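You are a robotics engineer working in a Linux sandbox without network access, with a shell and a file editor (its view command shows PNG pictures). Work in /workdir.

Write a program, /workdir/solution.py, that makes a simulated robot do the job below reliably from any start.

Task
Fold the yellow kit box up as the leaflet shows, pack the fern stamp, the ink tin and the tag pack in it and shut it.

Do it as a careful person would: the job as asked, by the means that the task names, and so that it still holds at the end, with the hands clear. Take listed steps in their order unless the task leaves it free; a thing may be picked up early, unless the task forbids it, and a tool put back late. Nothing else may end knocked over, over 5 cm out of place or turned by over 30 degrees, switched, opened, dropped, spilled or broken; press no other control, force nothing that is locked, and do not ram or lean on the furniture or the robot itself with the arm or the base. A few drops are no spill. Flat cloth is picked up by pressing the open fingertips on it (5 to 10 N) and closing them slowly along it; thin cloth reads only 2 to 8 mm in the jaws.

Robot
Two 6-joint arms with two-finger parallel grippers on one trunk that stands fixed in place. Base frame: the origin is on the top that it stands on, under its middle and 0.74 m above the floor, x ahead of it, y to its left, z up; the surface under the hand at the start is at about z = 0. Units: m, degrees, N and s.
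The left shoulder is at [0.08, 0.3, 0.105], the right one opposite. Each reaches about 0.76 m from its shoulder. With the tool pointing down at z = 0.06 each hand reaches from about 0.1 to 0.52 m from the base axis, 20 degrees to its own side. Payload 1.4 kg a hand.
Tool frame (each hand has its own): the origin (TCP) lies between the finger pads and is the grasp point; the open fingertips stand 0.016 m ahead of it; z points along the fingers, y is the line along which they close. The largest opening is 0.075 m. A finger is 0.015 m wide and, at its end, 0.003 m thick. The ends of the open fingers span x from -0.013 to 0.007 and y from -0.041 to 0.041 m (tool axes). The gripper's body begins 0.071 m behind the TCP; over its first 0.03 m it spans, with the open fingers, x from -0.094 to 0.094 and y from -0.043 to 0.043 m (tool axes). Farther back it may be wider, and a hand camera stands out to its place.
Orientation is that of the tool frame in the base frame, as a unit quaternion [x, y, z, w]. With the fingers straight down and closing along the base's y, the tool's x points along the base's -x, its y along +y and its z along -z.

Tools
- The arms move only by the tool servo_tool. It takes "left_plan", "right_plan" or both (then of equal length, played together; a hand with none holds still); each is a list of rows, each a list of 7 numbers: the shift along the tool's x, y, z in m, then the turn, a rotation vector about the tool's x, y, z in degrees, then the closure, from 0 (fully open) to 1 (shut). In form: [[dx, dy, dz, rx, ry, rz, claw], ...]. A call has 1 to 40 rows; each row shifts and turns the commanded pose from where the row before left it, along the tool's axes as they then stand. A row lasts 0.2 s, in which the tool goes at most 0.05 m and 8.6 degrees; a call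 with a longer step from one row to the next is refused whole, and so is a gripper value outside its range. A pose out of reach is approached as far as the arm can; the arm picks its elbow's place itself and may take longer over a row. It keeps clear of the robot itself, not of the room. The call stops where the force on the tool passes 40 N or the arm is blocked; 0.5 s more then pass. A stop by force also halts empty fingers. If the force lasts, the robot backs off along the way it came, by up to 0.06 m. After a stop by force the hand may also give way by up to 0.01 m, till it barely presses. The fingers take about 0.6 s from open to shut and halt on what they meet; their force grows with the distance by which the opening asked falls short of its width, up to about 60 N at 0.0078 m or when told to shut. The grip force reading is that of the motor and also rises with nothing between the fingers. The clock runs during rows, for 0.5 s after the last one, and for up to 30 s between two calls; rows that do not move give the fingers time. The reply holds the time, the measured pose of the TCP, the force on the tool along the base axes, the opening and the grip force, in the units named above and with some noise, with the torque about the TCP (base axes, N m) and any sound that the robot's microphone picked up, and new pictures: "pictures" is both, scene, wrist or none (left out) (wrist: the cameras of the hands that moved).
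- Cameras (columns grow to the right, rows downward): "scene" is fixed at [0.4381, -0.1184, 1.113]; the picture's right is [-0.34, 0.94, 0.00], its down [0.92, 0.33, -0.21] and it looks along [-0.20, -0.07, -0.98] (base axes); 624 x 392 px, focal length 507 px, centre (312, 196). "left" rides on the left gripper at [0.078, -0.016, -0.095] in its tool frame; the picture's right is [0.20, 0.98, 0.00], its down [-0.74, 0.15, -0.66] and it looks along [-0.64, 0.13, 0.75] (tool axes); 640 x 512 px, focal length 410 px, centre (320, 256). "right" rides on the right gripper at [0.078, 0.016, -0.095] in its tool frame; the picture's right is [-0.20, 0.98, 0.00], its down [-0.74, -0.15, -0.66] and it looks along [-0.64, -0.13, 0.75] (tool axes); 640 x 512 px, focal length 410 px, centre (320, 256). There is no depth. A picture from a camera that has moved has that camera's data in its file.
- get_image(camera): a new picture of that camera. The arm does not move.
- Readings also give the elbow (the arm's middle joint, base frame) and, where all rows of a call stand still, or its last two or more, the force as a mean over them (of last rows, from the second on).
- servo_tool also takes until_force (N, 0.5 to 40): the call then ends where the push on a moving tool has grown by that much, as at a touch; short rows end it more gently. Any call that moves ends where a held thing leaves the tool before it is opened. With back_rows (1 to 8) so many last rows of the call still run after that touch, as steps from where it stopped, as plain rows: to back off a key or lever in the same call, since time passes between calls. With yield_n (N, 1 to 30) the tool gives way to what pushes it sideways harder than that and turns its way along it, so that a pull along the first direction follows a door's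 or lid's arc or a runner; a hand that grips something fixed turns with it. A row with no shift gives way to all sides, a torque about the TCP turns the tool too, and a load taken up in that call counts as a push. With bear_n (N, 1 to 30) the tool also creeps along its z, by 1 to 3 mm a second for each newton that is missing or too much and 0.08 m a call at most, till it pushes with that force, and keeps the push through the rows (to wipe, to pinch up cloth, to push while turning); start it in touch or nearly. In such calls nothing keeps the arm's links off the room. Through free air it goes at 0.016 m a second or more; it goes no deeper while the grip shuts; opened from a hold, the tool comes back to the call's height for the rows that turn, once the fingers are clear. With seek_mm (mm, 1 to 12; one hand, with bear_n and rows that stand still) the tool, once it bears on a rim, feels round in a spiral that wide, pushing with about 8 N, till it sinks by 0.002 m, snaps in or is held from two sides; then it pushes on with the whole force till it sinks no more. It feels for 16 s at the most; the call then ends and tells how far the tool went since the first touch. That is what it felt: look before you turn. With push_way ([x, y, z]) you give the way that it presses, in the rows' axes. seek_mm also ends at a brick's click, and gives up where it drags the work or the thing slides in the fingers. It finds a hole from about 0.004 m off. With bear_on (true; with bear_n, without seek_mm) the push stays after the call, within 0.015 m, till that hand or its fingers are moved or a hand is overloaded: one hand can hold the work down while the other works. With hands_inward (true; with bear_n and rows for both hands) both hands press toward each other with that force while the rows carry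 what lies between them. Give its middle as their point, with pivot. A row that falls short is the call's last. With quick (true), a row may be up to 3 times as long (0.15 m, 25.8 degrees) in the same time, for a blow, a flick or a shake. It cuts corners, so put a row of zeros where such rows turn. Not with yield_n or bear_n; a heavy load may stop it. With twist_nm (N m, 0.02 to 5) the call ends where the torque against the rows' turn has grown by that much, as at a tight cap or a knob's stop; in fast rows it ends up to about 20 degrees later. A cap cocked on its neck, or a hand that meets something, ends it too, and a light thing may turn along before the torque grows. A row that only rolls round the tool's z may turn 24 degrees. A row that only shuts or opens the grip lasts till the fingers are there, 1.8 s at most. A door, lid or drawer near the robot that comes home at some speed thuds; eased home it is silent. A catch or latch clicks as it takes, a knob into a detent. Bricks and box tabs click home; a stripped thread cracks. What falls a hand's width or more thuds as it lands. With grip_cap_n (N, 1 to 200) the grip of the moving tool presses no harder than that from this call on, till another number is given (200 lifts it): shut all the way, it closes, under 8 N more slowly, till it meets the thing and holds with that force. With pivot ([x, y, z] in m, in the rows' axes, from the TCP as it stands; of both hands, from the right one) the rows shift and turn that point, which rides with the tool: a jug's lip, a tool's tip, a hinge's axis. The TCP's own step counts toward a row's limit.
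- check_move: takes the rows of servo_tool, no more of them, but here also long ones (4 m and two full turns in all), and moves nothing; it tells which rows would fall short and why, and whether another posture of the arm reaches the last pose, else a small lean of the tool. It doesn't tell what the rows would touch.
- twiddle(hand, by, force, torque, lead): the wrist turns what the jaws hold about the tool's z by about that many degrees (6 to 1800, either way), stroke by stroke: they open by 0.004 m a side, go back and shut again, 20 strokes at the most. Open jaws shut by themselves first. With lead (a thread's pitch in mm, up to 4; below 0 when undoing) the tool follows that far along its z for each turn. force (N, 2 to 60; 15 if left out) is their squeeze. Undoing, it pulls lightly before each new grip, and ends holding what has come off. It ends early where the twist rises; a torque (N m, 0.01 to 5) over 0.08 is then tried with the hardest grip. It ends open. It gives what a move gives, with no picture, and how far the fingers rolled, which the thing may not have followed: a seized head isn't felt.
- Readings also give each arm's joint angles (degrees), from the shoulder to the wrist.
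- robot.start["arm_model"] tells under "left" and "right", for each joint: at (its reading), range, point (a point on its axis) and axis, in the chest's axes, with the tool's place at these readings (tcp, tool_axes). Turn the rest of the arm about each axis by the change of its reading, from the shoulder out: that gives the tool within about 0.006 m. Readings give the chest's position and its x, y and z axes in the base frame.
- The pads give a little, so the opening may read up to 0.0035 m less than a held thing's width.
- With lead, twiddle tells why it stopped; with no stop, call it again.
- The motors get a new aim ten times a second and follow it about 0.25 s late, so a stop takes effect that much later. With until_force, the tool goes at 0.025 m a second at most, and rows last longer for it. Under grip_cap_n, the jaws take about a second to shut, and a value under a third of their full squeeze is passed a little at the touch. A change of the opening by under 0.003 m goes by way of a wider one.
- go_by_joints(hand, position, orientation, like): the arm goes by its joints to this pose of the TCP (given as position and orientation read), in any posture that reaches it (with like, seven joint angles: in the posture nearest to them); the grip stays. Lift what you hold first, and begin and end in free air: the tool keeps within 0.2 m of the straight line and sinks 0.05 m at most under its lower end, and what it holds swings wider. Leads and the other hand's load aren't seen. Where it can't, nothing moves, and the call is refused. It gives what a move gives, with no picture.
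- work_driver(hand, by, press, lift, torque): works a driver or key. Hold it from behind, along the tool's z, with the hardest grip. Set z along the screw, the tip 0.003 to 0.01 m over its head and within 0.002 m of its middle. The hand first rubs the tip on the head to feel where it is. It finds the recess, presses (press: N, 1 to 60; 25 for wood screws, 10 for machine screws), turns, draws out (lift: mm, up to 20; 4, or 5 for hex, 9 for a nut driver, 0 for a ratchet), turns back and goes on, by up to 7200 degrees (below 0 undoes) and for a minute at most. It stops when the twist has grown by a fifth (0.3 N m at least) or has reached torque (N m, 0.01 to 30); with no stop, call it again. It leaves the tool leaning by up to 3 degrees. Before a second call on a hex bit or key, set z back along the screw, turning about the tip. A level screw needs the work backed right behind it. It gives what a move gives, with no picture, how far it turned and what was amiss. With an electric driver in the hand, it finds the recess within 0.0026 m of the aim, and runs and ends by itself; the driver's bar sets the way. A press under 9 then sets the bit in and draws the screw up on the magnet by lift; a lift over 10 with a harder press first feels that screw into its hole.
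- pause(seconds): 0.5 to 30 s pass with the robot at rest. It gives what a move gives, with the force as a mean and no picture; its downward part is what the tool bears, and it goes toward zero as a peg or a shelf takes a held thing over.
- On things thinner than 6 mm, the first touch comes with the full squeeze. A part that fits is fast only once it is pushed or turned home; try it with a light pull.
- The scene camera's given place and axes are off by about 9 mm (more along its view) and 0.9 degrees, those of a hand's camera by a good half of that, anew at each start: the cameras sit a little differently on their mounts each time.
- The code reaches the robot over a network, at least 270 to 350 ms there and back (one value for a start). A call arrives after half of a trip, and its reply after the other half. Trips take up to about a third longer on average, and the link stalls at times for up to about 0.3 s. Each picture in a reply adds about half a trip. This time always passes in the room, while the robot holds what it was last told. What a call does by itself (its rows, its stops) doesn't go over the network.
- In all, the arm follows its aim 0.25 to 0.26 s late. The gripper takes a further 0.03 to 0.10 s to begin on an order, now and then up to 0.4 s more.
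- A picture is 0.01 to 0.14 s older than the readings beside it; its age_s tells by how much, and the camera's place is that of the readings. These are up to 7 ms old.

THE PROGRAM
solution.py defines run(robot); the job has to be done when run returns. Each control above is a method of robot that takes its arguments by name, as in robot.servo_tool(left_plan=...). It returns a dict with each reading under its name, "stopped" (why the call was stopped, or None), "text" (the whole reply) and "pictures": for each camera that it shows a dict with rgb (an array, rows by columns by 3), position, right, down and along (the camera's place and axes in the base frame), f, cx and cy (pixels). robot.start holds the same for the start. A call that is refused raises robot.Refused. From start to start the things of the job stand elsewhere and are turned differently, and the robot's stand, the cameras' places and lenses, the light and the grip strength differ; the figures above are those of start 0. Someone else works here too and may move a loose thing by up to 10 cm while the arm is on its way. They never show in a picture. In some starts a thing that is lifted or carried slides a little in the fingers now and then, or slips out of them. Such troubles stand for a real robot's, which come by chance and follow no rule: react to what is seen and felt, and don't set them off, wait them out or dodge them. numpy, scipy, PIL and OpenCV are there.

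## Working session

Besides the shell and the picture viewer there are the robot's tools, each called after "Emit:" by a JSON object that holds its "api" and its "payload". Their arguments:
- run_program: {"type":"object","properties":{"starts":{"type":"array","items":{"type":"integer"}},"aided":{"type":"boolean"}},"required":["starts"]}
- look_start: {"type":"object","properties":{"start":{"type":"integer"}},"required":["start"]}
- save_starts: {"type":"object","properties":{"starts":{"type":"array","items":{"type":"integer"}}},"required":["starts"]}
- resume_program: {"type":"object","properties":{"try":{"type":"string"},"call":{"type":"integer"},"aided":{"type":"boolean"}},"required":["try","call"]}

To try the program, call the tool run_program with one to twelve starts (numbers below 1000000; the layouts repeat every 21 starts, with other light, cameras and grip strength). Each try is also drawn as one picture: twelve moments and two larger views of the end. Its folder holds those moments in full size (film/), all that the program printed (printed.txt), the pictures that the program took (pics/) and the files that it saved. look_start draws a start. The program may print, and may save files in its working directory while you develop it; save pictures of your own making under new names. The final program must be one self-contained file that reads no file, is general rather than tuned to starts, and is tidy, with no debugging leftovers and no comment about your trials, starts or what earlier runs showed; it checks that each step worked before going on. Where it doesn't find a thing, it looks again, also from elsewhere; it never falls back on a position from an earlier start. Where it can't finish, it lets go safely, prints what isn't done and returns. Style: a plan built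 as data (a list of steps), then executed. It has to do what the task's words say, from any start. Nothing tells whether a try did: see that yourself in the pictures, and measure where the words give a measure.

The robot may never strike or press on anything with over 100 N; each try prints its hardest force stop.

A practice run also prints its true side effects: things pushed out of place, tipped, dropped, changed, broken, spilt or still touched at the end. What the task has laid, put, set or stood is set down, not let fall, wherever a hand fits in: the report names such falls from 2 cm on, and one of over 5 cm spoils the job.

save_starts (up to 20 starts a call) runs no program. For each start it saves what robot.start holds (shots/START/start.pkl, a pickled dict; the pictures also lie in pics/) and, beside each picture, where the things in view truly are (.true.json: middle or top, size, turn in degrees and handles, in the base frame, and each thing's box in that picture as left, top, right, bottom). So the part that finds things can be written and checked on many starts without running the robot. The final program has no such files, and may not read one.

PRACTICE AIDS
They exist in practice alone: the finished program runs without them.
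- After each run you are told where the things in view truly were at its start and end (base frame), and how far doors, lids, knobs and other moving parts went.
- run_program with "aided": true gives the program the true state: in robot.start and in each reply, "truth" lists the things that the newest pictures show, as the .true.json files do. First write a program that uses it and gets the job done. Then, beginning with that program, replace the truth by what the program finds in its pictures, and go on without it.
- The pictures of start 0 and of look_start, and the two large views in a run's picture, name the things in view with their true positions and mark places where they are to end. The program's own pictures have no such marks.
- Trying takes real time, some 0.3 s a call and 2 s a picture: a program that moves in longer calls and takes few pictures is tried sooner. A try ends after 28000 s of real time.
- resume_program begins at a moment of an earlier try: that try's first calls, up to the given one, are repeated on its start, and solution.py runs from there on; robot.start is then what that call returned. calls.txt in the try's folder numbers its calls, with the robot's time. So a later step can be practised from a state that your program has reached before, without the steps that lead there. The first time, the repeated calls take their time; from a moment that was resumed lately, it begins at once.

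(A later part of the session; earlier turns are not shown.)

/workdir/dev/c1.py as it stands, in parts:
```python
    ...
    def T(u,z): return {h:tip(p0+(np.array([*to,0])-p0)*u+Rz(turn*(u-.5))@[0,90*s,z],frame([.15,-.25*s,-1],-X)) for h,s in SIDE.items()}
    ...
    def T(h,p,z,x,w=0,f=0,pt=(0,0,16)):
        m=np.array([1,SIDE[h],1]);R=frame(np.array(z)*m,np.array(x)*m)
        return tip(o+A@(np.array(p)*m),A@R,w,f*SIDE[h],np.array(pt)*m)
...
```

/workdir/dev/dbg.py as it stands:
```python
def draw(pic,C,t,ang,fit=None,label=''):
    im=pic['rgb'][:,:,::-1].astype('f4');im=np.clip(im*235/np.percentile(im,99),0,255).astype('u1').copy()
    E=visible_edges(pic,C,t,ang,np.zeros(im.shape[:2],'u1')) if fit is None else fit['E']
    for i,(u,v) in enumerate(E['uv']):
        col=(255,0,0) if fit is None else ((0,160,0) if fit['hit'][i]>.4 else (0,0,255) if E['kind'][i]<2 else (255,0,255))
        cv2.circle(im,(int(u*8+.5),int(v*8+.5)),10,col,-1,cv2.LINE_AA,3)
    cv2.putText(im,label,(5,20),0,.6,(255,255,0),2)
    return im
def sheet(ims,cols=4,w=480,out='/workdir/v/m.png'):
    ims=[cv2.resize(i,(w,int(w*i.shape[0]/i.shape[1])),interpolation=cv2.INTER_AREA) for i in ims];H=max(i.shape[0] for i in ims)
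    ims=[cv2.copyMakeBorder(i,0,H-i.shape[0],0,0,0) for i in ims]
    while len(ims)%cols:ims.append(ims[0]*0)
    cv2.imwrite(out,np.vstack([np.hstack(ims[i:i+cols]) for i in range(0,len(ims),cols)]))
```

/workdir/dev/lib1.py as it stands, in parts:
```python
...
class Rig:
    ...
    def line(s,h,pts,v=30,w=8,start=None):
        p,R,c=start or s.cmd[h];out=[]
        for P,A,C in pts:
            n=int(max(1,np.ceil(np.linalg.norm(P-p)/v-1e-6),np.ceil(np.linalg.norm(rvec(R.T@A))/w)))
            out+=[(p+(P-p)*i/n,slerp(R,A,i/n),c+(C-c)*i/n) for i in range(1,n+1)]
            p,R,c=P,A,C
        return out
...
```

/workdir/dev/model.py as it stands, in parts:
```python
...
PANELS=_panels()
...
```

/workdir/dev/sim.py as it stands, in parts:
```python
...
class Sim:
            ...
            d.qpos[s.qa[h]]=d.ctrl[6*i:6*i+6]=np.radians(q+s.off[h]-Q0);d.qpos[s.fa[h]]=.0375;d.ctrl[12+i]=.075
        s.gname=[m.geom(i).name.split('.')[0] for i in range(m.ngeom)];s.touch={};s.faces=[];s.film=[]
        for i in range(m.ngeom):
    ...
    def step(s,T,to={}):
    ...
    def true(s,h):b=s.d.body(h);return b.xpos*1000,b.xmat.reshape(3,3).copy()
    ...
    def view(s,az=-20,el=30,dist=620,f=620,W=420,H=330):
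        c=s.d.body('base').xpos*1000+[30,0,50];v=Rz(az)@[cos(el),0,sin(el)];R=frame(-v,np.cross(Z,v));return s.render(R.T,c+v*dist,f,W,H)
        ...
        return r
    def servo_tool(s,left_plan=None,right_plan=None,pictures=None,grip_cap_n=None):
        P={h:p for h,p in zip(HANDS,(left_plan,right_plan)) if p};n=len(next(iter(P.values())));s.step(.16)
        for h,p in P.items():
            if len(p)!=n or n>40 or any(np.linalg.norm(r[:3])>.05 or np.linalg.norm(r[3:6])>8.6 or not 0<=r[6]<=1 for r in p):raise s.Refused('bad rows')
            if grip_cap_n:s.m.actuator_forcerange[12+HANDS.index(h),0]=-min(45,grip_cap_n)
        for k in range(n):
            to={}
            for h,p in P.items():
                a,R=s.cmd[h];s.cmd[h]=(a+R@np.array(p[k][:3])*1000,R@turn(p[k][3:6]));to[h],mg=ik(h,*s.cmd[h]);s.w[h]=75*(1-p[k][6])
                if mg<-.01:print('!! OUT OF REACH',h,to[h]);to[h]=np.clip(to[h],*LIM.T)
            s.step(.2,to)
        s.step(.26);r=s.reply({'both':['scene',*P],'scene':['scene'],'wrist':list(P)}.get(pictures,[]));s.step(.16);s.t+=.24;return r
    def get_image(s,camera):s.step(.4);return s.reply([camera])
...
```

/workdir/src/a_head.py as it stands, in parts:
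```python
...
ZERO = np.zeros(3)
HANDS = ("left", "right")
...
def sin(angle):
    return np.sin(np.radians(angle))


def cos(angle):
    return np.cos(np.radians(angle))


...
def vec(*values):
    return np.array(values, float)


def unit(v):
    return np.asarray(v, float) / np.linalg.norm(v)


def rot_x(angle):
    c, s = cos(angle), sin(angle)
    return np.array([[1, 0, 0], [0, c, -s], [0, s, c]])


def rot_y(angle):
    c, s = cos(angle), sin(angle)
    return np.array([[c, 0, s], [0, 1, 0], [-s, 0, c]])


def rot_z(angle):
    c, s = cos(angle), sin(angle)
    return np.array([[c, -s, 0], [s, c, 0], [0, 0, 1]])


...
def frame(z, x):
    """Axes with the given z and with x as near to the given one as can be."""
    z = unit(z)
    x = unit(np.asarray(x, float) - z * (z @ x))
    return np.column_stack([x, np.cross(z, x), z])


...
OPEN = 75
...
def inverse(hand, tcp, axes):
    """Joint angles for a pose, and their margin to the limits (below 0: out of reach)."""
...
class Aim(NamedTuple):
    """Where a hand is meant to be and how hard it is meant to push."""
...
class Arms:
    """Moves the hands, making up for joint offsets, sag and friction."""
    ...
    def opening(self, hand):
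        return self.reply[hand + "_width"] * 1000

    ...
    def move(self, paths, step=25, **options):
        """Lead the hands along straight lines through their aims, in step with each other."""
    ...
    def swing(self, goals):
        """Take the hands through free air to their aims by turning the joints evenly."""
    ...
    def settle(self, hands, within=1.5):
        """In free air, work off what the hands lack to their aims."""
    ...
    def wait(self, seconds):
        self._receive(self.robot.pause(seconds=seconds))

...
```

```bash
cd /workdir/dev; python3 - <<'E'
s=open('sim.py').read()
s=s.replace("            s.step(.2,to)\n","            s.step(.2,to);s.rows.append((s.t,s.d.qpos.copy()))\n").replace("s.faces=[];s.film=[]","s.faces=[];s.film=[];s.rows=[]")
s=s.replace("def servo_tool(s,left_plan=None,right_plan=None,pictures=None,grip_cap_n=None):","def servo_tool(s,left_plan=None,right_plan=None,pictures=None,grip_cap_n=None,until_force=None):")
s+='''    def strip(s,t0,t1,n=12,cols=4,**k):
        q=s.d.qpos.copy();ims=[];T=np.array([r[0] for r in s.rows])
        for t in (np.linspace(t0,t1,n) if np.isscalar(t0) else t0):
            s.d.qpos[:]=s.rows[np.abs(T-t).argmin()][1];mujoco.mj_kinematics(s.m,s.d);im=s.view(**k)[:,:,::-1].copy();cv2.putText(im,f'{t:.0f}',(4,18),0,.6,(0,0,255),2);ims.append(im)
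        s.d.qpos[:]=q;mujoco.mj_forward(s.m,s.d);sheet(ims,cols,ims[0].shape[1])
exec(open('/workdir/dev/dbg.py').read())
'''
open('sim.py','w').write(s)
E
cat > tap.py <<'E'
import sys,pickle,inspect
class Tap:
    "logs every call"
    def __init__(s,robot,n=0):
        s.robot=robot;s.start=robot.start;s.Refused=robot.Refused;s.n=n;s.log=[];s.T={};s.shown={};s.quiet=False;s.keep=None;s.truth(s.start)
    def truth(s,r):
        o=''
        for t in sorted(r.get('truth',[]),key=lambda t:t['name']):
            n=t['name']
            if 'now' in t and 'yellow' in n:k=''.join(w[0] for w in n.split()[3:]).upper();v=np.array([t['now']]);s.T[k]=t['now']
            elif n in('yellow kit box','fern stamp','ink tin','tag pack','goods board','yellow t-shirt'):k=n.split()[-1];v=s.T[k]=np.array([*np.array(t['centre'])*1000,t.get('yaw',0),t.get('tilt',0)])
            else:continue
            if k not in s.shown:s.shown[k]=v if len(v)>1 else v*0
            if np.abs(s.shown[k]-v).max()>1.4:o+=f" {k}={','.join(f'{a:.0f}' for a in v.round()+0)}";s.shown[k]=v
        return o
    def __getattr__(s,name):
        if name.startswith('__') or name=='robot':raise AttributeError(name)
        def call(**k):
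            st=[f for f in inspect.stack(0)[1:] if f.function not in('_play','move','swing','wait','<module>','<dictcomp>')];tag='.'.join(f.function for f in st[:2][::-1])
            if s.keep and s.log:s.log[-1]['keep']=s.keep()
            r=getattr(s.robot,name)(**k);s.n+=1;o=f"#{s.n} {tag} t{r.get('t',0):.0f}"
            for h in('left','right'):
                if h+'_plan' in k:o+=f" {h[0]}F{','.join(f'{a:.0f}' for a in np.round(r[h+'_contact_force'])+0)} w{r[h+'_width']*1000:.0f}"
            tr=s.truth(r);c={a:round(v) for a,v in r.get('contacts',{}).items() if any(p in a for p in('root','body','motor','rod','cam','wrist','fore','upper','mast','mount','shirt')) and a!='shirt-table'}
            snd=[l for l in r.get('text','').split('\n') if any(w in l.lower() for w in('sound','click','thud','heard'))]
            if not s.quiet and (tr or c or snd or r.get('stopped')):print(o,tr,c or '',r.get('stopped') or '',*snd)
            s.log.append(dict(n=s.n,tag=tag,r=r,T=dict(s.T),line=o));return r
        return call
E
cat > d0.py <<'E'
import sim as SM,pickle,sys
exec(open('../src/a_head.py').read());exec(open('tap.py').read())
def lean(d,a): return -(cos(a)*Z+sin(a)*unit(d))
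HAND={1:'right',-1:'left'}
class Job:
    def __init__(s,robot): s.robot=robot;s.arms=Arms(robot);s.see()
    def see(s,*a):
        b=s.robot.T['box'];s.origin=vec(b[0],b[1],0);s.axes=rot_z(b[3]);s.ang=s.robot.T
    def aim(s,p,z=-Z,x=-Y,opening=0,finger=None,force=ZERO,squeeze=False):
        R=frame(z,x)
        return Aim(s.origin+s.axes@np.array(p,float),s.axes@R,opening,0 if finger is None else np.sign(R[:,1]@finger),s.axes@np.array(force,float),squeeze)
def new(**k): return Job(Tap(SM.Sim(6,box=(300,-70,-90),err=0,edge=470,**k)))
def save(j,n): j.robot.log=[];pickle.dump(j,open(f'/tmp/{n}.pkl','wb'))
def load(n):
    j=pickle.load(open(f'/tmp/{n}.pkl','rb'));j.t0=j.robot.robot.t;return j
def strip(j,t0=None,t1=None,**k):
    S=j.robot.robot;S.strip(getattr(j,'t0',0) if t0 is None else t0,t1 or S.t,**{**dict(W=330,H=260,f=520),**k})
def pry(j,h,crease,out,depth,cam,top=35):
    a=j.arms;w=depth+27;p=vec(*crease,3)-20*out
    A=lambda ang,z=0,F=0,w=w,sq=False,d=0:j.aim(p+z*Z+d*out,lean(-out,ang),cam,w,-out,-F*Z,sq)
    a.swing({h:A(0,60)});a.move({h:A(0,12)});a.settle([h])
    mid=lambda F,w=w,sq=False:j.aim(p+out*(depth+27)/2-1.5*Z,lean(out,2.5),cam,w,None,-F*Z,sq)
    a.move({h:[mid(0),mid(20)]},step=10)
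    a.move({h:[mid(20,w-12,True)]*6},grip_cap_n=6)
    w=a.opening(h);d=(depth+27-w)/2
    a.move({h:[A(t,0,20,w,True,d) for t in np.linspace(4,top,5)]},step=8)
    a.wait(2)
    a.move({h:[A(top,0,6,OPEN,d=d-(OPEN-w)/2),A(top-10,25,0,OPEN),A(0,70,0,OPEN)]},step=16,grip_cap_n=200)
def pair(j,cx,y,depth,top,F,hold=4):
    a=j.arms;r=depth-14
    def A(s,ang,r=r,F=0,z=0):
        n=vec(-s*sin(ang),0,cos(ang));return j.aim(vec(s*(cx+r*cos(ang)),y,1.6+r*sin(ang)+z)-4*n*min(1,ang/60),lean(s*X,30),-Y,force=F*n)
    both=lambda f:{HAND[s]:f(s) for s in(1,-1)}
    a.swing(both(lambda s:A(s,0,depth+12,z=50)));a.move(both(lambda s:A(s,0,depth+10,z=6)));a.settle(HANDS)
    a.move(both(lambda s:[A(s,0,depth+6,z=2),A(s,0,depth-8,z=2)]+[A(s,t,F=F*t/top) for t in np.linspace(15,top,9)]),step=8)
    a.wait(hold)
    a.move(both(lambda s:[A(s,t,F=F*max(0,t-90)/(top-90)) for t in np.linspace(top,55,5)]+[A(s,45,80)]),step=14)
PARK=lambda j,s:j.aim((s*200,0,110),lean(s*X,15))
def sides(j):
    j.arms.swing({HAND[s]:PARK(j,s) for s in(1,-1)})
    for s in(1,-1):
        j.see();pry(j,HAND[s],(s*86.8,0),s*X,48,-Y);j.arms.swing({HAND[s]:PARK(j,s)})
    j.see();pair(j,86.8,0,48,137,4.5)
E
cat > t.py <<'E'
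exec(open('d0.py').read())
j=new();sides(j);save(j,'sides');strip(j,az=0,el=20)
E
time python3 t.py
```

```text
#5 sides.pry t10 rF0,1,23 w69  box=300,-73,1,-90,0  
#6 sides.pry t13 rF-3,-5,19 w60  box=300,-75,1,-90,0 RS=53  
#7 sides.pry t16  box=300,-77,1,-89,0  
#8 sides.pry t18 rF4,3,3 w75  box=299,-51,1,-91,0 RS=23  
#15 sides.pry t28 lF0,-1,20 w75  {'lfingroot-shirt': 8} 
#16 sides.pry t30 lF1,0,20 w63  box=298,-46,1,-91,0  Traceback (most recent call last):
  File "/workdir/dev/t.py", line 2, in <module>
    j=new();sides(j);save(j,'sides');strip(j,az=0,el=20)
            ~~~~~^^^
  File "<string>", line 42, in sides
  File "<string>", line 26, in pry
  File "<string>", line 236, in move
  File "<string>", line 236, in <genexpr>
  File "<string>", line 179, in joints
Failure: the left hand cannot reach [300.  21.   3.]

real	0m4.692s
user	0m4.654s
sys	0m0.074s
```

```bash
cd /workdir/dev; cat > t.py <<'E'
exec(open('../src/a_head.py').read())
def lean(d,a): return -(cos(a)*Z+sin(a)*unit(d))
for x in(240,280,320,360):
  for yc in(-100,-70,-30):
    o=f'x{x} y{yc}: '
    for s in(1,-1):
      for h in HANDS:
        ok=[a for a in range(-40,61,2) if inverse(h,*(lambda A:(A.tcp,A.axes))(Aim(vec(x,yc+s*70,3),frame(lean(-s*Y,a),-X),66,s)))[1]>0]
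        o+=f" {'L' if s>0 else 'R'}side/{h[0]} {ok[0] if ok else ''}..{ok[-1] if ok else ''};"
    print(o)
E
python3 t.py
```

```text
x240 y-100:  Lside/l -40..16; Lside/r -30..60; Rside/l -2..60; Rside/r -40..52;
x240 y-70:  Lside/l -40..20; Lside/r -26..60; Rside/l -8..60; Rside/r -40..46;
x240 y-30:  Lside/l -40..28; Lside/r -20..60; Rside/l -12..60; Rside/r -40..38;
x280 y-100:  Lside/l -40..12; Lside/r -28..60; Rside/l 2..60; Rside/r -40..48;
x280 y-70:  Lside/l -40..18; Lside/r -24..60; Rside/l -4..60; Rside/r -40..42;
x280 y-30:  Lside/l -40..24; Lside/r -18..60; Rside/l -10..60; Rside/r -40..36;
x320 y-100:  Lside/l -40..8; Lside/r -24..60; Rside/l 8..60; Rside/r -40..46;
x320 y-70:  Lside/l -40..14; Lside/r -20..60; Rside/l 0..60; Rside/r -40..40;
x320 y-30:  Lside/l -40..20; Lside/r -14..60; Rside/l -6..60; Rside/r -40..32;
x360 y-100:  Lside/l -40..2; Lside/r -20..60; Rside/l 14..60; Rside/r -40..40;
x360 y-70:  Lside/l -40..8; Lside/r -16..60; Rside/l 8..60; Rside/r -40..34;
x360 y-30:  Lside/l -40..14; Lside/r -10..60; Rside/l 0..60; Rside/r -40..26;
```

```bash
cd /workdir/dev; python3 - <<'E'
s=open('d0.py').read()
s=s.replace("a.move({h:[A(top,0,6,OPEN,d=d-(OPEN-w)/2),A(top-10,25,0,OPEN),A(0,70,0,OPEN)]},step=16,grip_cap_n=200)","w=min(OPEN,a.opening(h)+8);a.move({h:[A(top,0,12,w,d=d),A(top,6,0,w,d=d),A(top-10,35,0,w),A(0,70,0,w)]},step=20,grip_cap_n=200)")
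s=s.replace("j.see();pry(j,HAND[s],(s*86.8,0),s*X,48,-Y);j.arms.swing({HAND[s]:PARK(j,s)})","j.see();pry(j,'right',(-s*86.8,0),-s*X,48,-Y)").replace("top=35","top=32")
s=s.replace("    j.see();pair(j,86.8","    j.arms.swing({'right':PARK(j,1)});j.see();pair(j,86.8")
s+='''
def hold(j,h,p,z,x,F=15):
    a=j.arms;A=lambda dz,F=0:j.aim((*p,3+dz),z,x,OPEN,force=-F*Z)
    a.swing({h:A(85)});a.move({h:A(12)});a.settle([h],2.5);a.move({h:[A(0),A(0,F)]},step=12)
    return lambda:a.move({h:[A(0),A(20),A(85)]},step=20)
def ear(j,s,e,top=150):
    a=j.arms;h=HAND[s];side=j.ang['RS' if s>0 else 'LS']
    def A(t,z=30,F=0,r=36):
        n=vec(-s*cos(t),-e*sin(t),0);x0=86.8+45*cos(side)*max(0,1-t/60) if t<60 else 86.8+45*cos(side)*max(0,(t-100)/50)
        return j.aim(vec(s*(x0-r*sin(t)),e*(73.4+r*cos(t)),z)-5*n,-Z,-Y,OPEN,-s*X,F*n)
    a.swing({h:A(-20,80)});a.move({h:A(-20)});a.settle([h])
    a.move({h:[A(t,F=1.2*min(1,t/90)) for t in np.linspace(0,top,11)]},step=10)
    a.wait(4)
    a.move({h:[A(t) for t in np.linspace(top,75,5)]+[A(75,80)]},step=16)
def ears(j):
    for s in(1,-1):
        j.see();off=hold(j,HAND[-s],(-s*55,0),lean(-s*X,20),-s*X)
        for e in(-1,1):j.see();ear(j,s,e)
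        off();j.arms.swing({HAND[s]:PARK(j,s)})
'''
open('d0.py','w').write(s)
E
cat > t.py <<'E'
exec(open('d0.py').read())
j=new();sides(j);save(j,'sides');ears(j);save(j,'ears');strip(j,35,az=0,el=30)
E
time python3 t.py
```

```text
#3 sides.pry t8 rF2,2,5 w75  {'lbody-rwrist': 10} 
#4 pry.settle t9 rF2,1,3 w75  {'lbody-rwrist': 3} 
#5 sides.pry t11 rF2,-2,24 w75  {'lbody-rwrist': 8} 
#6 sides.pry t13 rF3,-2,23 w74  {'lbody-rwrist': 6} 
#7 sides.pry t16 rF6,2,22 w63  box=299,-67,1,-90,0 LS=50 {'lbody-rwrist': 3} 
#9 sides.pry t22 rF-5,-7,-3 w72  box=303,-101,1,-86,0 LS=17  
#16 sides.pry t32 rF0,1,18 w65  box=303,-104,1,-86,0  
#17 sides.pry t35 rF-4,-6,16 w60  RS=46  
#18 sides.pry t38  box=303,-106,1,-86,0  
#19 sides.pry t40 rF4,2,2 w66  box=305,-72,1,-89,0 RS=18  
#21 sides.pair t43 lF4,0,8 w-0 rF6,-1,2 w-0  t-shirt=300,179,0,0,0 {'lbody-shirt': 7} 
#22 sides.pair t45 lF2,2,31 w-0 rF2,-2,2 w-0  t-shirt=318,154,0,0,0 {'lbody-shirt': 31} 
#23 pair.settle t46 lF2,1,44 w-0 rF1,-1,3 w-0  t-shirt=322,151,0,0,0 {'lbody-shirt': 42} 
#24 pair.settle t47 lF1,1,41 w-0  t-shirt=323,150,0,0,0 {'lbody-shirt': 42} 
#25 pair.settle t48 lF1,1,42 w-0  {'lbody-shirt': 42} 
#26 sides.pair t53 lF-2,9,32 w-0 rF1,-7,8 w-0  box=300,-74,1,-90,0 LS=82 RBE=-3 RFE=-2 RS=129 t-shirt=308,98,0,0,0 {'lbody-shirt': 43, 'LS-shirt': 9, 'LBE-shirt': 0} 
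#27 sides.pair t57  LS=90 RBE=-5 RFE=-5 RS=132 t-shirt=307,94,0,0,0 {'LS-shirt': 6, 'lbody-shirt': 32, 'LBE-shirt': 2} 
#28 sides.pair t60 lF4,-3,14 w-0 rF0,2,-4 w-0  box=301,-71,1,-90,0 LS=49 RBE=0 RFE=0 RS=76 t-shirt=297,179,0,0,0 {'LS-shirt': 6, 'LBE-shirt': 2, 'lbody-shirt': 32} 
#29 ears.hold t64 lF-3,4,-2 w75  t-shirt=294,226,0,0,0 {'lbody-shirt': 14, 'lfingroot-shirt': 7} 
#30 ears.hold t65 lF1,-2,13 w75  LS=46  
#31 hold.settle t66 lF-4,2,9 w75  box=305,-79,1,-90,0 LS=49  
#32 hold.settle t68 lF-3,3,2 w75  box=309,-91,1,-89,0 L=-1  
#37 ears.ear t79 rF-12,-2,3 w75  box=314,-88,1,-88,0 RFE=19 RS=94  
#39 ears.ear t86 rF1,-6,-3 w75  box=312,-82,25,-88,16 LLW=9 L=2  
#40 ears.ear t88 rF-6,-1,-2 w75  box=312,-86,1,-88,0 LLW=0 L=-2 RFE=7 RS=76  
#43 ear.settle t92 rF6,2,3 w75  RBE=-3  
#44 ears.ear t96 rF4,4,1 w75  RBE=0  
#47 ears.<lambda> t105 lF0,1,-2 w75  box=314,-88,1,-88,0  
#49 ears.hold t111 rF9,-2,2 w75  {'lfingroot-rfingroot': 5} 
#50 ears.hold t112 rF2,-1,3 w75  {'lfingroot-rfingroot': 6} 
#57 ears.ear t128 lF0,-6,1 w75  LFE=144 LS=38  
#58 ears.ear t133  LFE=149 LS=39  
#59 ears.ear t135 lF0,1,-2 w75  LFE=86 LS=47  
#64 ears.ear t147 lF5,-6,2 w75  LBE=147 LS=24  
#65 ears.ear t151  LBE=149 LS=19  Traceback (most recent call last):
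  File "/workdir/dev/t.py", line 2, in <module>
    j=new();sides(j);save(j,'sides');ears(j);save(j,'ears');strip(j,35,az=0,el=30)
                                     ~~~~^^^
  File "<string>", line 61, in ears
  File "<string>", line 57, in ear
  File "<string>", line 236, in move
  File "<string>", line 236, in <genexpr>
  File "<string>", line 179, in joints
Failure: the left hand cannot reach [399. -32.  80.]

real	0m17.601s
user	0m17.630s
sys	0m0.072s
```

```bash
cd /workdir/dev; cat > t2.py <<'E'
import json,numpy as np
for i in range(21):
    T={t['name']:t for t in json.load(open(f'../shots/{i}/pics/000_scene.true.json'))['things']}
    b=T.get('goods board');s=T.get('yellow t-shirt');k=T['yellow kit box']
    be=None if not b else round(b['centre'][1]*1000+50*abs(np.sin(np.radians(b['yaw'])))+135*abs(np.cos(np.radians(b['yaw']))))
    print(i,k['centre'][:2],k['yaw'],'board',b and (b['centre'][0],b['yaw']),be,'shirt',s and s['centre'][:2])
E
python3 t2.py
python3 - <<'E'
s=open('d0.py').read()
s=s.replace("box=(300,-70,-90)","box=(280,-115,-90)").replace("PARK=lambda j,s:j.aim((s*200,0,110),lean(s*X,15))","PARK=lambda j,s:Aim(vec(270,-80-s*230,140),frame(lean(-X,15),-X))")
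a=s.index("def ear(");b=s.index("def ears")
s=s[:a]+'''def ear(j,s,e,top=153):
    a=j.arms;h=HAND[s];S=rot_y(s*(90-j.ang['RS' if s>0 else 'LS']))
    def A(t,z=29,F=0,r=33,w=None):
        n=vec(-s*cos(t),-e*sin(t),0);p=vec(-s*r*sin(t),e*(73.4+r*cos(t)),z)-n*np.interp(t,[0,60,110,150],[6,11,11,6])
        w=w or (OPEN if t<60 else np.interp(t,[60,105],[OPEN,2-s*p[0]]))
        return j.aim(S@p+s*86.8*X,S@lean(-Y,15),-Y,w,-s*X,F*S@n)
    a.swing({h:A(-15,70)});a.move({h:A(-15)});a.settle([h])
    a.move({h:[A(t,F=np.interp(t,[0,80,130],[0,1,0])) for t in np.linspace(0,top,11)]},step=10)
    a.wait(4);w=a.aim[h].opening
    a.move({h:[A(125,w=55),A(100,w=65),A(85,w=OPEN),A(85,70,w=OPEN)]},step=16)
'''+s[b:]
open('d0.py','w').write(s)
E
cat > t.py <<'E'
exec(open('d0.py').read())
j=new();sides(j);save(j,'sides');strip(j,np.r_[np.linspace(12,20.4,12)],az=0,el=8,f=900);ears(j);save(j,'ears')
E
time python3 t.py
```

```text
0 [0.222, -0.215] 14.0 board (0.278, 89.0) -432 shirt [0.3, 0.184]
1 [0.241, -0.12] -1.0 board (0.24, 101.0) -347 shirt [0.25, 0.234]
2 [0.263, -0.157] 16.0 board (0.237, 84.0) -365 shirt [0.25, 0.234]
3 [0.303, -0.188] -14.0 board (0.25, 91.0) -381 shirt [0.25, 0.234]
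4 [0.292, -0.131] 27.0 board (0.269, 76.0) -335 shirt [0.25, 0.234]
5 [0.26, 0.002] -26.0 board (0.351, 85.0) -260 shirt [0.3, 0.334]
6 [0.281, -0.19] 10.0 board (0.249, 87.0) -408 shirt [0.3, 0.184]
7 [0.264, -0.109] 32.0 board (0.29, 90.0) -340 shirt [0.3, 0.234]
8 [0.202, -0.104] -2.0 board (0.258, 84.0) -360 shirt [0.25, 0.234]
9 [0.251, -0.153] 10.0 board (0.217, 72.0) -366 shirt [0.3, 0.184]
10 [0.278, -0.139] -22.0 board (0.314, 90.0) -339 shirt [0.3, 0.284]
11 [0.251, -0.191] -23.0 board (0.239, 90.0) -387 shirt [0.25, 0.234]
12 [0.163, -0.112] -1.0 board (0.283, 90.0) -386 shirt [0.25, 0.234]
13 [0.237, -0.19] -14.0 board (0.247, 88.0) -380 shirt [0.25, 0.234]
14 [0.23, -0.164] -26.0 board (0.261, 92.0) -383 shirt [0.25, 0.234]
15 [0.24, -0.214] 23.0 board (0.294, 89.0) -438 shirt [0.3, 0.184]
16 [0.244, -0.143] -27.0 board (0.215, 89.0) -384 shirt [0.25, 0.234]
17 [0.221, -0.155] -9.0 board (0.218, 92.0) -378 shirt [0.25, 0.234]
18 [0.235, -0.193] 1.0 board (0.251, 91.0) -383 shirt [0.25, 0.234]
19 [0.292, -0.218] -32.0 board (0.276, 89.0) -430 shirt [0.3, 0.184]
20 [0.318, -0.191] 4.0 board (0.251, 95.0) -376 shirt [0.25, 0.234]
#7 sides.pry t14 rF1,0,21 w68  box=279,-112,1,-90,0  
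#8 sides.pry t16 rF5,3,19 w62  LS=49  
#9 sides.pry t19  box=279,-110,1,-90,0  
#10 sides.pry t22 rF-3,-7,-3 w69  box=285,-150,1,-87,0 LS=18  
#15 sides.pry t30 rF1,1,22 w70  box=285,-153,1,-86,0  
#16 sides.pry t33 rF-3,-3,19 w61  box=285,-154,1,-86,0 RS=47  
#17 sides.pry t36  box=285,-156,1,-86,0  
#18 sides.pry t38 rF-1,3,-3 w69  box=285,-135,1,-87,0 RS=20  
#25 sides.pair t51 lF-2,8,4 w-0 rF1,-6,7 w-0  box=287,-134,1,-87,0 LBE=-2 LFE=-2 LS=128 RS=126  
#26 sides.pair t56  RBE=-2 RFE=-2 RS=128  
#27 sides.pair t58 lF2,-3,0 w-0 rF-5,3,-1 w-0  box=285,-135,1,-87,0 LBE=0 LS=74 RBE=0 RFE=0 RS=73  
#36 ears.ear t75 rF-10,3,3 w22  RFE=139 RS=92  
#37 ears.ear t80  RFE=150 RS=78  
#38 ears.ear t82 rF1,3,-3 w75  RFE=84 RS=74  
#41 ears.ear t88 rF7,1,1 w22  RBE=129 RS=78  
#42 ears.ear t93  RBE=139  
#43 ears.ear t95 rF0,1,-2 w75  RBE=77 RS=74  
#46 ears.hold t103 rF5,-5,4 w75  {'lbody-rfingroot': 3, 'lfingroot-rfingroot': 8} 
#47 ears.hold t105 rF0,-2,2 w75  {'lfingroot-rfingroot': 8} 
#53 ears.ear t117 lF-5,0,2 w22  LFE=135 LS=88  
#54 ears.ear t122  LFE=144 LS=85  
#55 ears.ear t124 lF-2,-1,-2 w75  LFE=80 LS=74  
#58 ears.ear t131 lF7,-3,2 w22  LBE=127 LS=79  
#59 ears.ear t135  LBE=135 LS=80  
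#60 ears.ear t137 lF-2,-1,-2 w75  LBE=75 LS=74  
real	0m18.386s
user	0m18.397s
sys	0m0.065s
```

View /workdir/v/m.png

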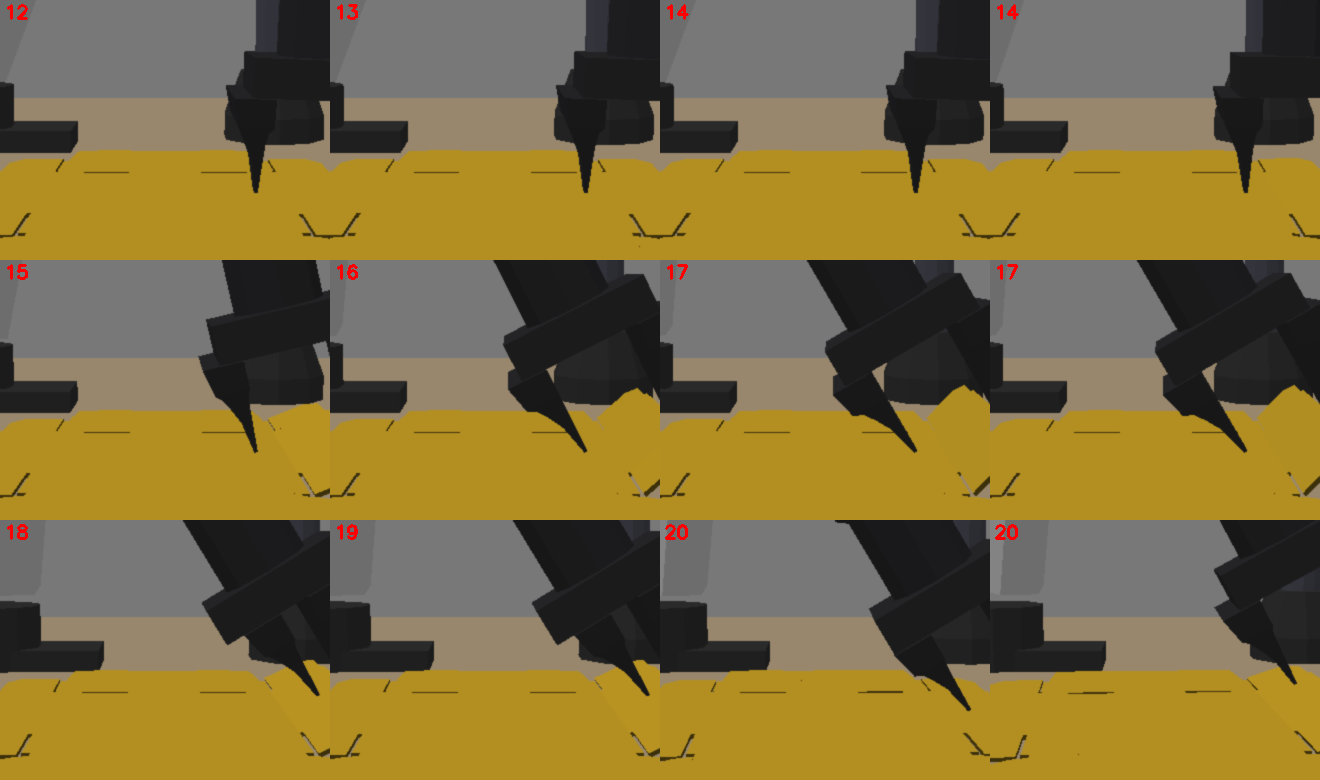

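```bash
cd /workdir/dev; python3 - <<'E'
s=open('d0.py').read()
s=s.replace("w=min(OPEN,a.opening(h)+8);a.move({h:[A(top,0,12,w,d=d),A(top,6,0,w,d=d),A(top-10,35,0,w),A(0,70,0,w)]},step=20,grip_cap_n=200)",
"a.move({h:A(12,0,16,w,True,d)},step=10);w=min(OPEN,a.opening(h)+8);a.move({h:[A(12,0,10,w,d=d),A(12,6,0,w,d=d),A(12,35,0,w),A(0,70,0,w)]},step=20,grip_cap_n=200)")
s=s.replace("137,4.5)","137,6.5)").replace("off();j.arms.swing({HAND[s]:PARK(j,s)})","off();park(j)")
s=s.replace("def hold(j,h,p,z,x,F=15):","def hold(j,h,p,z,x,F=15,w=OPEN):").replace("z,x,OPEN,force","z,x,w,force").replace("def ear(j,s,e,top=153)","def ear(j,s,e,top=160)")
s+='''
def park(j): j.arms.swing({HAND[s]:PARK(j,s) for s in(1,-1)})
def front(j):
    a=j.arms;h='right';j.see();off=hold(j,'left',(-45,38),lean(-X,25),-X,18,45);j.see()
    A=lambda y,z,l=25,F=0:j.aim((15,y,z),lean(-Y,l),X,force=F*Y)
    a.swing({h:A(-192,70)});a.move({h:A(-192,8)});a.settle([h])
    a.move({h:[A(-186,3),A(-172,3),A(-165,14,F=1),A(-152,26,F=1.5),A(-125,27,F=2),A(-103,31,20,2.5),A(-81,36,12,3.5)]},step=8)
    a.wait(3)
    a.move({h:[A(-110,30,20),A(-150,40,20),A(-150,68,10)]},step=16)
    def B(y,z,w,F=(0,0),sq=False):return j.aim((5,y,z),-Z,X,w,Y,(0,*F),sq)
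    a.move({h:[B(-140,68,40),B(-90,70,62,(1,0)),B(-62,70,62,(2,-1)),B(-46,60,62,(2,-2)),B(-40,43,62,(0,-3)),B(-42,37,38,(0,-3)),B(-46,29,32,(0,-3)),B(-55,21,23,(0,-3)),B(-62,16,16,(0,-3))]},step=8)
    a.move({h:[B(-68.8,12,9.5,(0,-3),True)]*4},step=8,grip_cap_n=25)
    a.wait(4)
    a.move({h:[B(-58,12,31)]*3+[B(-58,75,31)]},grip_cap_n=200)
    off();park(j)
'''
open('d0.py','w').write(s)
E
cat > t.py <<'E'
exec(open('d0.py').read())
j=new();j.robot.quiet=True;sides(j);print(j.ang['box'].round());ears(j);save(j,'ears');print({k:round(v) for k,v in j.ang.items() if k.isupper()})
j=load('ears');j.robot.quiet=False;front(j);save(j,'front');strip(j,j.t0+17,j.t0+42,n=16,az=75,el=22,f=700)
E
time python3 t.py
```

```text
[ 285. -121.    1.  -88.    0.]
{'BW': 0, 'FW': 0, 'IW': 0, 'LBE': 77, 'LFE': 80, 'LLW': 0, 'LS': 77, 'L': 0, 'LF': 0, 'RBE': 77, 'RFE': 87, 'RLW': 0, 'RS': 75, 'WT': 0}
#70 front.hold t158 lF2,-1,21 w45  LBE=71 {'LBE-lfingroot': 0} 
#71 front t162 rF3,0,4 w-0  {'LBE-lfingroot': 0} 
#72 front t163 rF2,1,2 w-0  {'LBE-lfingroot': 0} 
#73 front t168 rF-5,-3,-2 w-0  {'LBE-lfingroot': 0} 
#74 front t172  {'LBE-lfingroot': 0} 
#75 front t174 rF-2,1,-3 w-0  {'LBE-lfingroot': 0} 
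#76 front t180 rF1,-1,3 w16  {'LBE-lfingroot': 0} 
#80 front.<lambda> t190 lF0,2,-2 w45  LBE=77 {'LBE-lfingroot': 0} 
real	0m24.194s
user	0m24.099s
sys	0m0.073s
```

View /workdir/v/m.png

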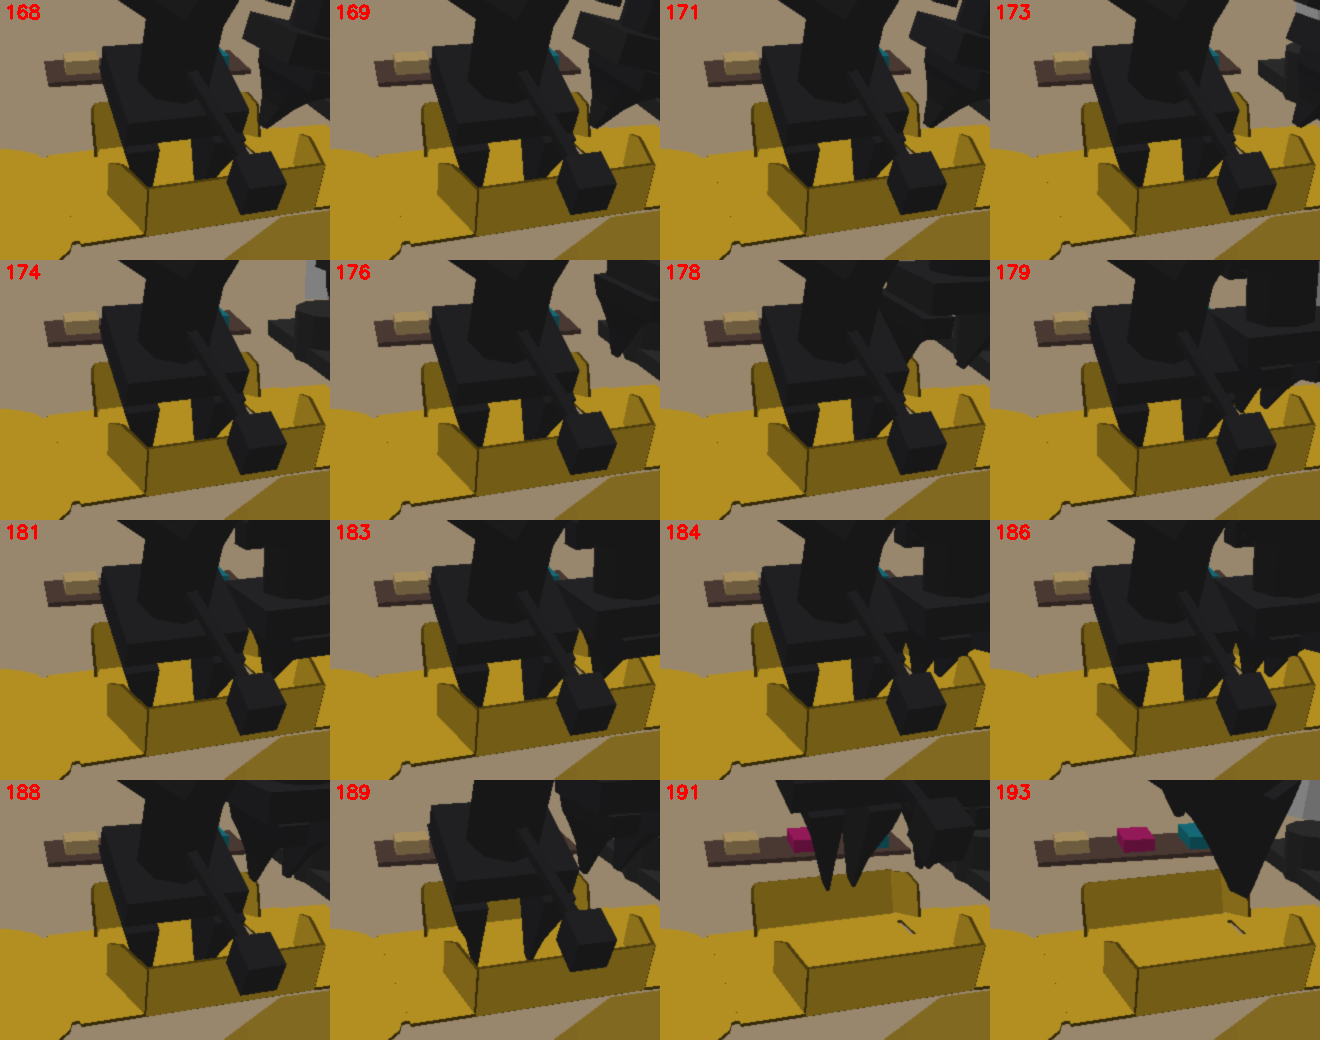

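```bash
cd /workdir/dev; python3 - <<'E'
s=open('d0.py').read()
s=s.replace("j.see();off=hold(j,'left',(-45,38),lean(-X,25),-X,18,45)","j.see();pry(j,h,(0,-131.4),-Y,46,X);park(j);j.see();off=hold(j,'left',(-30,30),lean(-X,25),-X,18,45)")
open('d0.py','w').write(s)
E
cat > t.py <<'E'
exec(open('d0.py').read())
j=load('ears');j.robot.quiet=False;front(j);save(j,'front');t=j.robot.robot.t;strip(j,t-32,t-12,n=12,az=100,el=12,f=800)
E
time python3 t.py
```

```text
#71 front.pry t159 rF1,0,23 w68  box=282,-121,1,-88,0  
#72 front.pry t162 rF-2,-4,11 w-0  box=285,-120,1,-88,0 IW=2 LFE=90 {'LFE-rfingroot': 4} 
#73 front.pry t165  {'LFE-rfingroot': 1} 
#74 front.pry t166 rF8,4,10 w-0  box=279,-119,1,-88,0 LFE=80 {'LFE-rfingroot': 1} 
#75 front.pry t168 rF2,-1,-3 w8  box=284,-120,1,-88,0  
#82 front t190 rF-5,-2,-3 w-0  box=290,-118,1,-87,0  
#85 front t202 rF1,0,3 w16  {'lfore-rwrist': 11, 'lmotor-rwrist': 18} 
#88 front t210 rF-3,-3,-8 w31  {'lfore-rwrist': 21} 
#89 front.<lambda> t213 lF-1,2,-2 w45  {'lfore-rwrist': 6} 
#90 front.park t217 lF2,-3,2 w-0 rF1,2,-3 w-0  {'lwrist-rwrist': 98, 'lcam-rbody': 21, 'lcam-rfingroot': 2} 
real	0m7.144s
user	0m7.204s
sys	0m0.082s
```

```bash
cd /workdir/dev; python3 - <<'E'
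s=open('d0.py').read()
s=s.replace("j.see();pry(j,h,(0,-131.4),-Y,46,X);park(j);j.see();off","j.see();off")
s=s.replace("    for s in(1,-1):\n        j.see();pry(","    j.see();pry(j,'right',(0,-131.4),-Y,46,X)\n    for s in(1,-1):\n        j.see();pry(")
s=s.replace("j.aim((15,y,z),lean(-Y,l),X,force=F*Y)","j.aim((10,y,z),rot_x(l)@lean(X,20),X,force=F*Y)").replace("j.aim((5,y,z),-Z,X,w,Y","j.aim((5,y,z),lean(X,20),X,w,Y")
s=s.replace("    off();park(j)\n'","XX").replace("    a.move({h:[B(-58,12,31)]*3+[B(-58,75,31)]},grip_cap_n=200)\n","    a.move({h:[B(-58,12,31)]*3+[B(-58,75,31)]},grip_cap_n=200);a.swing({h:PARK(j,1)})\n")
open('d0.py','w').write(s)
E
cat > t.py <<'E'
exec(open('d0.py').read())
j=new();sides(j);j.robot.quiet=True;ears(j);save(j,'ears');print({k:round(v) for k,v in j.ang.items() if k.isupper()})
j=load('ears');j.robot.quiet=False;front(j);save(j,'front');t=j.robot.robot.t;strip(j,t-34,t-14,n=12,az=150,el=15,f=700,dist=500)
E
time python3 t.py
```

```text
#5 sides.pry t12 rF2,0,23 w69  box=278,-115,1,-90,0  
#6 sides.pry t15 rF-4,-4,19 w61  box=276,-115,1,-90,0 IW=29 WT=18  
#7 sides.pry t17  box=274,-115,1,-90,0 IW=34 WT=14  
#8 sides.pry t19 rF4,3,17 w64  IW=18 WT=4  
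#9 sides.pry t21 rF2,-1,-2 w72  box=293,-115,1,-90,0 IW=13  
#15 sides.pry t32 rF2,0,20 w67  box=292,-112,1,-91,0  
#16 sides.pry t35 rF5,4,18 w61  LS=48  
#17 sides.pry t38  box=292,-110,1,-91,0  
#18 sides.pry t39 rF-4,-3,13 w66  LS=22  
#19 sides.pry t41 rF-5,-6,-3 w74  box=296,-136,1,-89,0 LS=21  
#24 sides.pry t49 rF1,2,22 w69  box=296,-139,1,-88,0  
#25 sides.pry t52 rF-3,-4,19 w61  box=296,-140,1,-88,0 RS=48  
#27 sides.pry t56 rF4,2,16 w65  box=296,-142,1,-88,0 RS=21  
#28 sides.pry t58 rF-1,2,-3 w73  box=301,-118,1,-91,0 RS=19  
#35 sides.pair t71 lF-4,8,4 w-0 rF1,-6,7 w-0  box=303,-116,1,-91,0 LBE=-4 LFE=-3 LS=131 RBE=-2 RFE=-2 RS=128  
#36 sides.pair t76  RBE=-4 RFE=-3 RS=131  
#37 sides.pair t79 lF3,-2,-1 w-0 rF-1,2,-2 w-0  box=300,-118,1,-91,0 LBE=0 LFE=0 LS=76 RBE=0 RFE=0 RS=75  
{'BW': 0, 'FW': 0, 'IW': 13, 'LBE': 74, 'LFE': 85, 'LLW': 0, 'LS': 76, 'L': -1, 'LF': 0, 'RBE': 77, 'RFE': 87, 'RLW': 0, 'RS': 75, 'WT': 4}
#81 front t187 rF-9,-3,1 w-0  box=304,-116,1,-90,0 FW=29 IW=66 LFE=102 RFE=101 WT=74  
#82 front t190  LFE=99 RFE=99  
#83 front t193 rF-4,-2,-2 w-0  FW=10 IW=36 LFE=85 RFE=87 WT=40  
real	0m21.010s
user	0m21.081s
sys	0m0.039s
```

```bash
cd /workdir/dev; python3 - <<'E'
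s=open('d0.py').read()
s=s.replace("A(0,70,0,w)]},step=20,grip_cap_n=200)","A(0,70,0,w)]},step=20)").replace("[A(12,0,10,w,d=d),A(12,6","[A(12,0,16,w,d=d)]*3+[A(12,6")
a=s.index("def front")
s=s[:a]+'''def front(j):
    a=j.arms;h='right';j.see();off=hold(j,'left',(-30,30),lean(-X,25),-X,18,45);j.see()
    def A(y,z,l=30,w=0,F=(0,0),f=Y,sq=False):return j.aim((5,y,z),rot_x(l)@lean(X,20),X,w,f,(0,*F),sq)
    a.swing({h:A(-190,70)});a.move({h:A(-190,8)});a.settle([h])
    arc=[A(-76.9-r*cos(g)+3,r*sin(g)-10,F=(F*sin(g),F*cos(g))) for g,r,F in((10,95,0),(20,93,.3),(35,91,.5),(50,90,1),(65,90,1.3),(80,89,1.5),(95,88,1.6),(103,86,1.6))]
    a.move({h:[A(-184,4)]+arc},step=10)
    a.move({h:[A(-53,72,35,60,(1.6,0)),A(-78,38,35,50,(4,-1),-Y)]},step=8);a.wait(2)
    a.move({h:[A(-78,38,15,43,(2,-3),-Y),A(-78,34,0,39,(0,-3),-Y)]},step=8)
    a.move({h:[A(-78,27,0,31,(0,-3),-Y),A(-78,20,0,22,(0,-3),-Y),A(-78,15,0,15,(0,-3),-Y)]},step=4,grip_cap_n=25)
    a.move({h:[A(-78,12,0,9.5,(0,-3),-Y,True)]*4},step=8)
    a.wait(4)
    a.move({h:[A(-58,12,0,31)]*3+[A(-58,75,0,31)]});a.swing({h:PARK(j,1)})
    off();park(j)
'''
open('d0.py','w').write(s)
E
cat > t.py <<'E'
exec(open('d0.py').read())
j=new();j.robot.quiet=True;sides(j);print(j.ang['box'].round());ears(j);save(j,'ears');print({k:round(v) for k,v in j.ang.items() if k.isupper()})
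j=load('ears');j.robot.quiet=False;front(j);save(j,'front');t=j.robot.robot.t;strip(j,t-37,t-15,n=12,az=-115,el=15,f=700,dist=500)
E
time python3 t.py
```

```text
[ 271. -115.    1.  -90.    0.]
{'BW': 0, 'FW': 0, 'IW': 13, 'LBE': 78, 'LFE': 85, 'LLW': 0, 'LS': 77, 'L': 0, 'LF': 0, 'RBE': 76, 'RFE': 87, 'RLW': 0, 'RS': 77, 'WT': 3}
#74 front t182 rF-5,1,4 w-0  FW=72 IW=38 WT=41  
#75 front t184 rF-6,-1,6 w50  FW=36 IW=67 LFE=112 RFE=112 WT=69  
#76 front t187  LS=75 RFE=111 RS=75  
#77 front t189 rF-11,-4,7 w40  FW=25 IW=38 LFE=85 LS=77 RFE=87 RS=77 WT=39 {'lfingroot-rbody': 7, 'lbody-rbody': 7} 
#78 front t192 rF-3,-3,21 w15  {'lbody-rbody': 9, 'lfingroot-rbody': 25} 
#79 front t193 rF-4,-4,23 w-0  {'lbody-rbody': 6, 'lfingroot-rbody': 26} 
#80 front t198  {'lbody-rbody': 6, 'lfingroot-rbody': 24} 
#81 front t200 rF1,-1,-3 w31  box=270,-114,1,-90,0 {'lbody-rbody': 6, 'lfingroot-rbody': 24} 
real	0m23.901s
user	0m23.785s
sys	0m0.105s
```

```bash
cd /workdir/dev; python3 - <<'E'
s=open('d0.py').read()
s=s.replace("(-30,30),lean(-X,25),-X,18,45","(-35,32),rot_x(-14)@lean(-X,28),-X,18,0")
s=s.replace("(95,88,1.6),(103,86,1.6))]","(92,88,1.6),(99,86,1.6))]")
s=s.replace("a.move({h:[A(-53,72,35,60,(1.6,0)),A(-78,38,35,50,(4,-1),-Y)]},step=8);a.wait(2)","a.move({h:[A(-61,74,35,52,(1.6,0))]},step=8);a.move({h:[A(-78,40,35,41,(4,-1),-Y)]},step=5);a.wait(2)")
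s=s.replace("A(-78,38,15,43,(2,-3),-Y),A(-78,34,0,39","A(-78,38,15,41,(2,-3),-Y),A(-78,34,0,38")
open('d0.py','w').write(s)
E
cat > t.py <<'E'
exec(open('d0.py').read())
j=load('ears');j.robot.quiet=False;front(j);save(j,'front');t=j.robot.robot.t;strip(j,t-37,t-15,n=12,az=-115,el=15,f=700,dist=500)
E
time python3 t.py
```

```text
#74 front t181 rF-5,1,4 w-0  FW=70 IW=37 WT=39  
#75 front t183 rF2,-2,6 w52  FW=20 IW=59 WT=58  
#76 front t185 rF-8,-2,6 w41  FW=41 IW=64 LFE=119 LS=74 RFE=120 RS=74 WT=69  
#78 front t190 rF-6,-1,0 w41  FW=18 IW=74 LFE=93 LS=77 RFE=93 RS=77 WT=78  
#79 front t192 rF5,1,4 w15  IW=86 LFE=96 RFE=96 WT=89  
#80 front t194 rF5,2,3 w-0  FW=20 IW=50 LFE=85 RFE=87 WT=52 {'rfingroot-tab': 1} 
#81 front t199  {'rfingroot-tab': 1} 
#82 front t200 rF0,0,-4 w31  box=271,-115,1,-90,0 FW=25 IW=45 WT=47 {'rfingroot-tab': 1} 
real	0m4.660s
user	0m4.757s
sys	0m0.059s
```

```bash
cd /workdir/dev; cat >> sim.py <<'E'
def section(s,times,axis='y',lo=-200,hi=20,zh=150,k=1.5,cols=4):
    "side view outline in the box frame"
    q=s.d.qpos.copy();T=np.array([r[0] for r in s.rows]);ims=[];o=None
    for t in times:
        s.d.qpos[:]=s.rows[np.abs(T-t).argmin()][1];mujoco.mj_kinematics(s.m,s.d)
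        if o is None:b=s.d.body('base');o=b.xpos*[1000,1000,0];B=b.xmat.reshape(3,3).copy();e=B[:,'xy'.index(axis)]
        im=np.full((int(zh*k)+8,int((hi-lo)*k),3),255,'u1');cv2.line(im,(0,int(zh*k)),(9999,int(zh*k)),(0,0,0))
        for i,fs in enumerate(s.faces):
            n=s.gname[i]
            if n in('table','floor','mount','shirt','board'):continue
            P=np.vstack([f[1] for f in fs])@s.d.geom_xmat[i].reshape(3,3).T+s.d.geom_xpos[i]*1000-o
            col=(0,130,220) if n in PANELS or n=='tab' else (200,0,0) if n[0]=='r' else (0,160,0) if n[0]=='l' else (150,150,150)
            cv2.polylines(im,[cv2.convexHull((np.c_[P@e-lo,zh-P[:,2]]*k*8).astype('i4'))],True,col,1,cv2.LINE_AA,3)
        cv2.putText(im,f'{t:.1f}',(4,16),0,.5,(0,0,255),1);im[:,-1]=0;ims.append(im)
    s.d.qpos[:]=q;mujoco.mj_forward(s.m,s.d);sheet(ims,cols,ims[0].shape[1])
E
cat > t.py <<'E'
exec(open('d0.py').read())
j=load('ears');j.robot.quiet=True;front(j);SM.section(j.robot.robot,[178,179.5,180.4,181.4,181.6,181.8,182.2,184.5],zh=130)
E
time python3 t.py
```

```text
real	0m4.664s
user	0m4.719s
sys	0m0.065s
```

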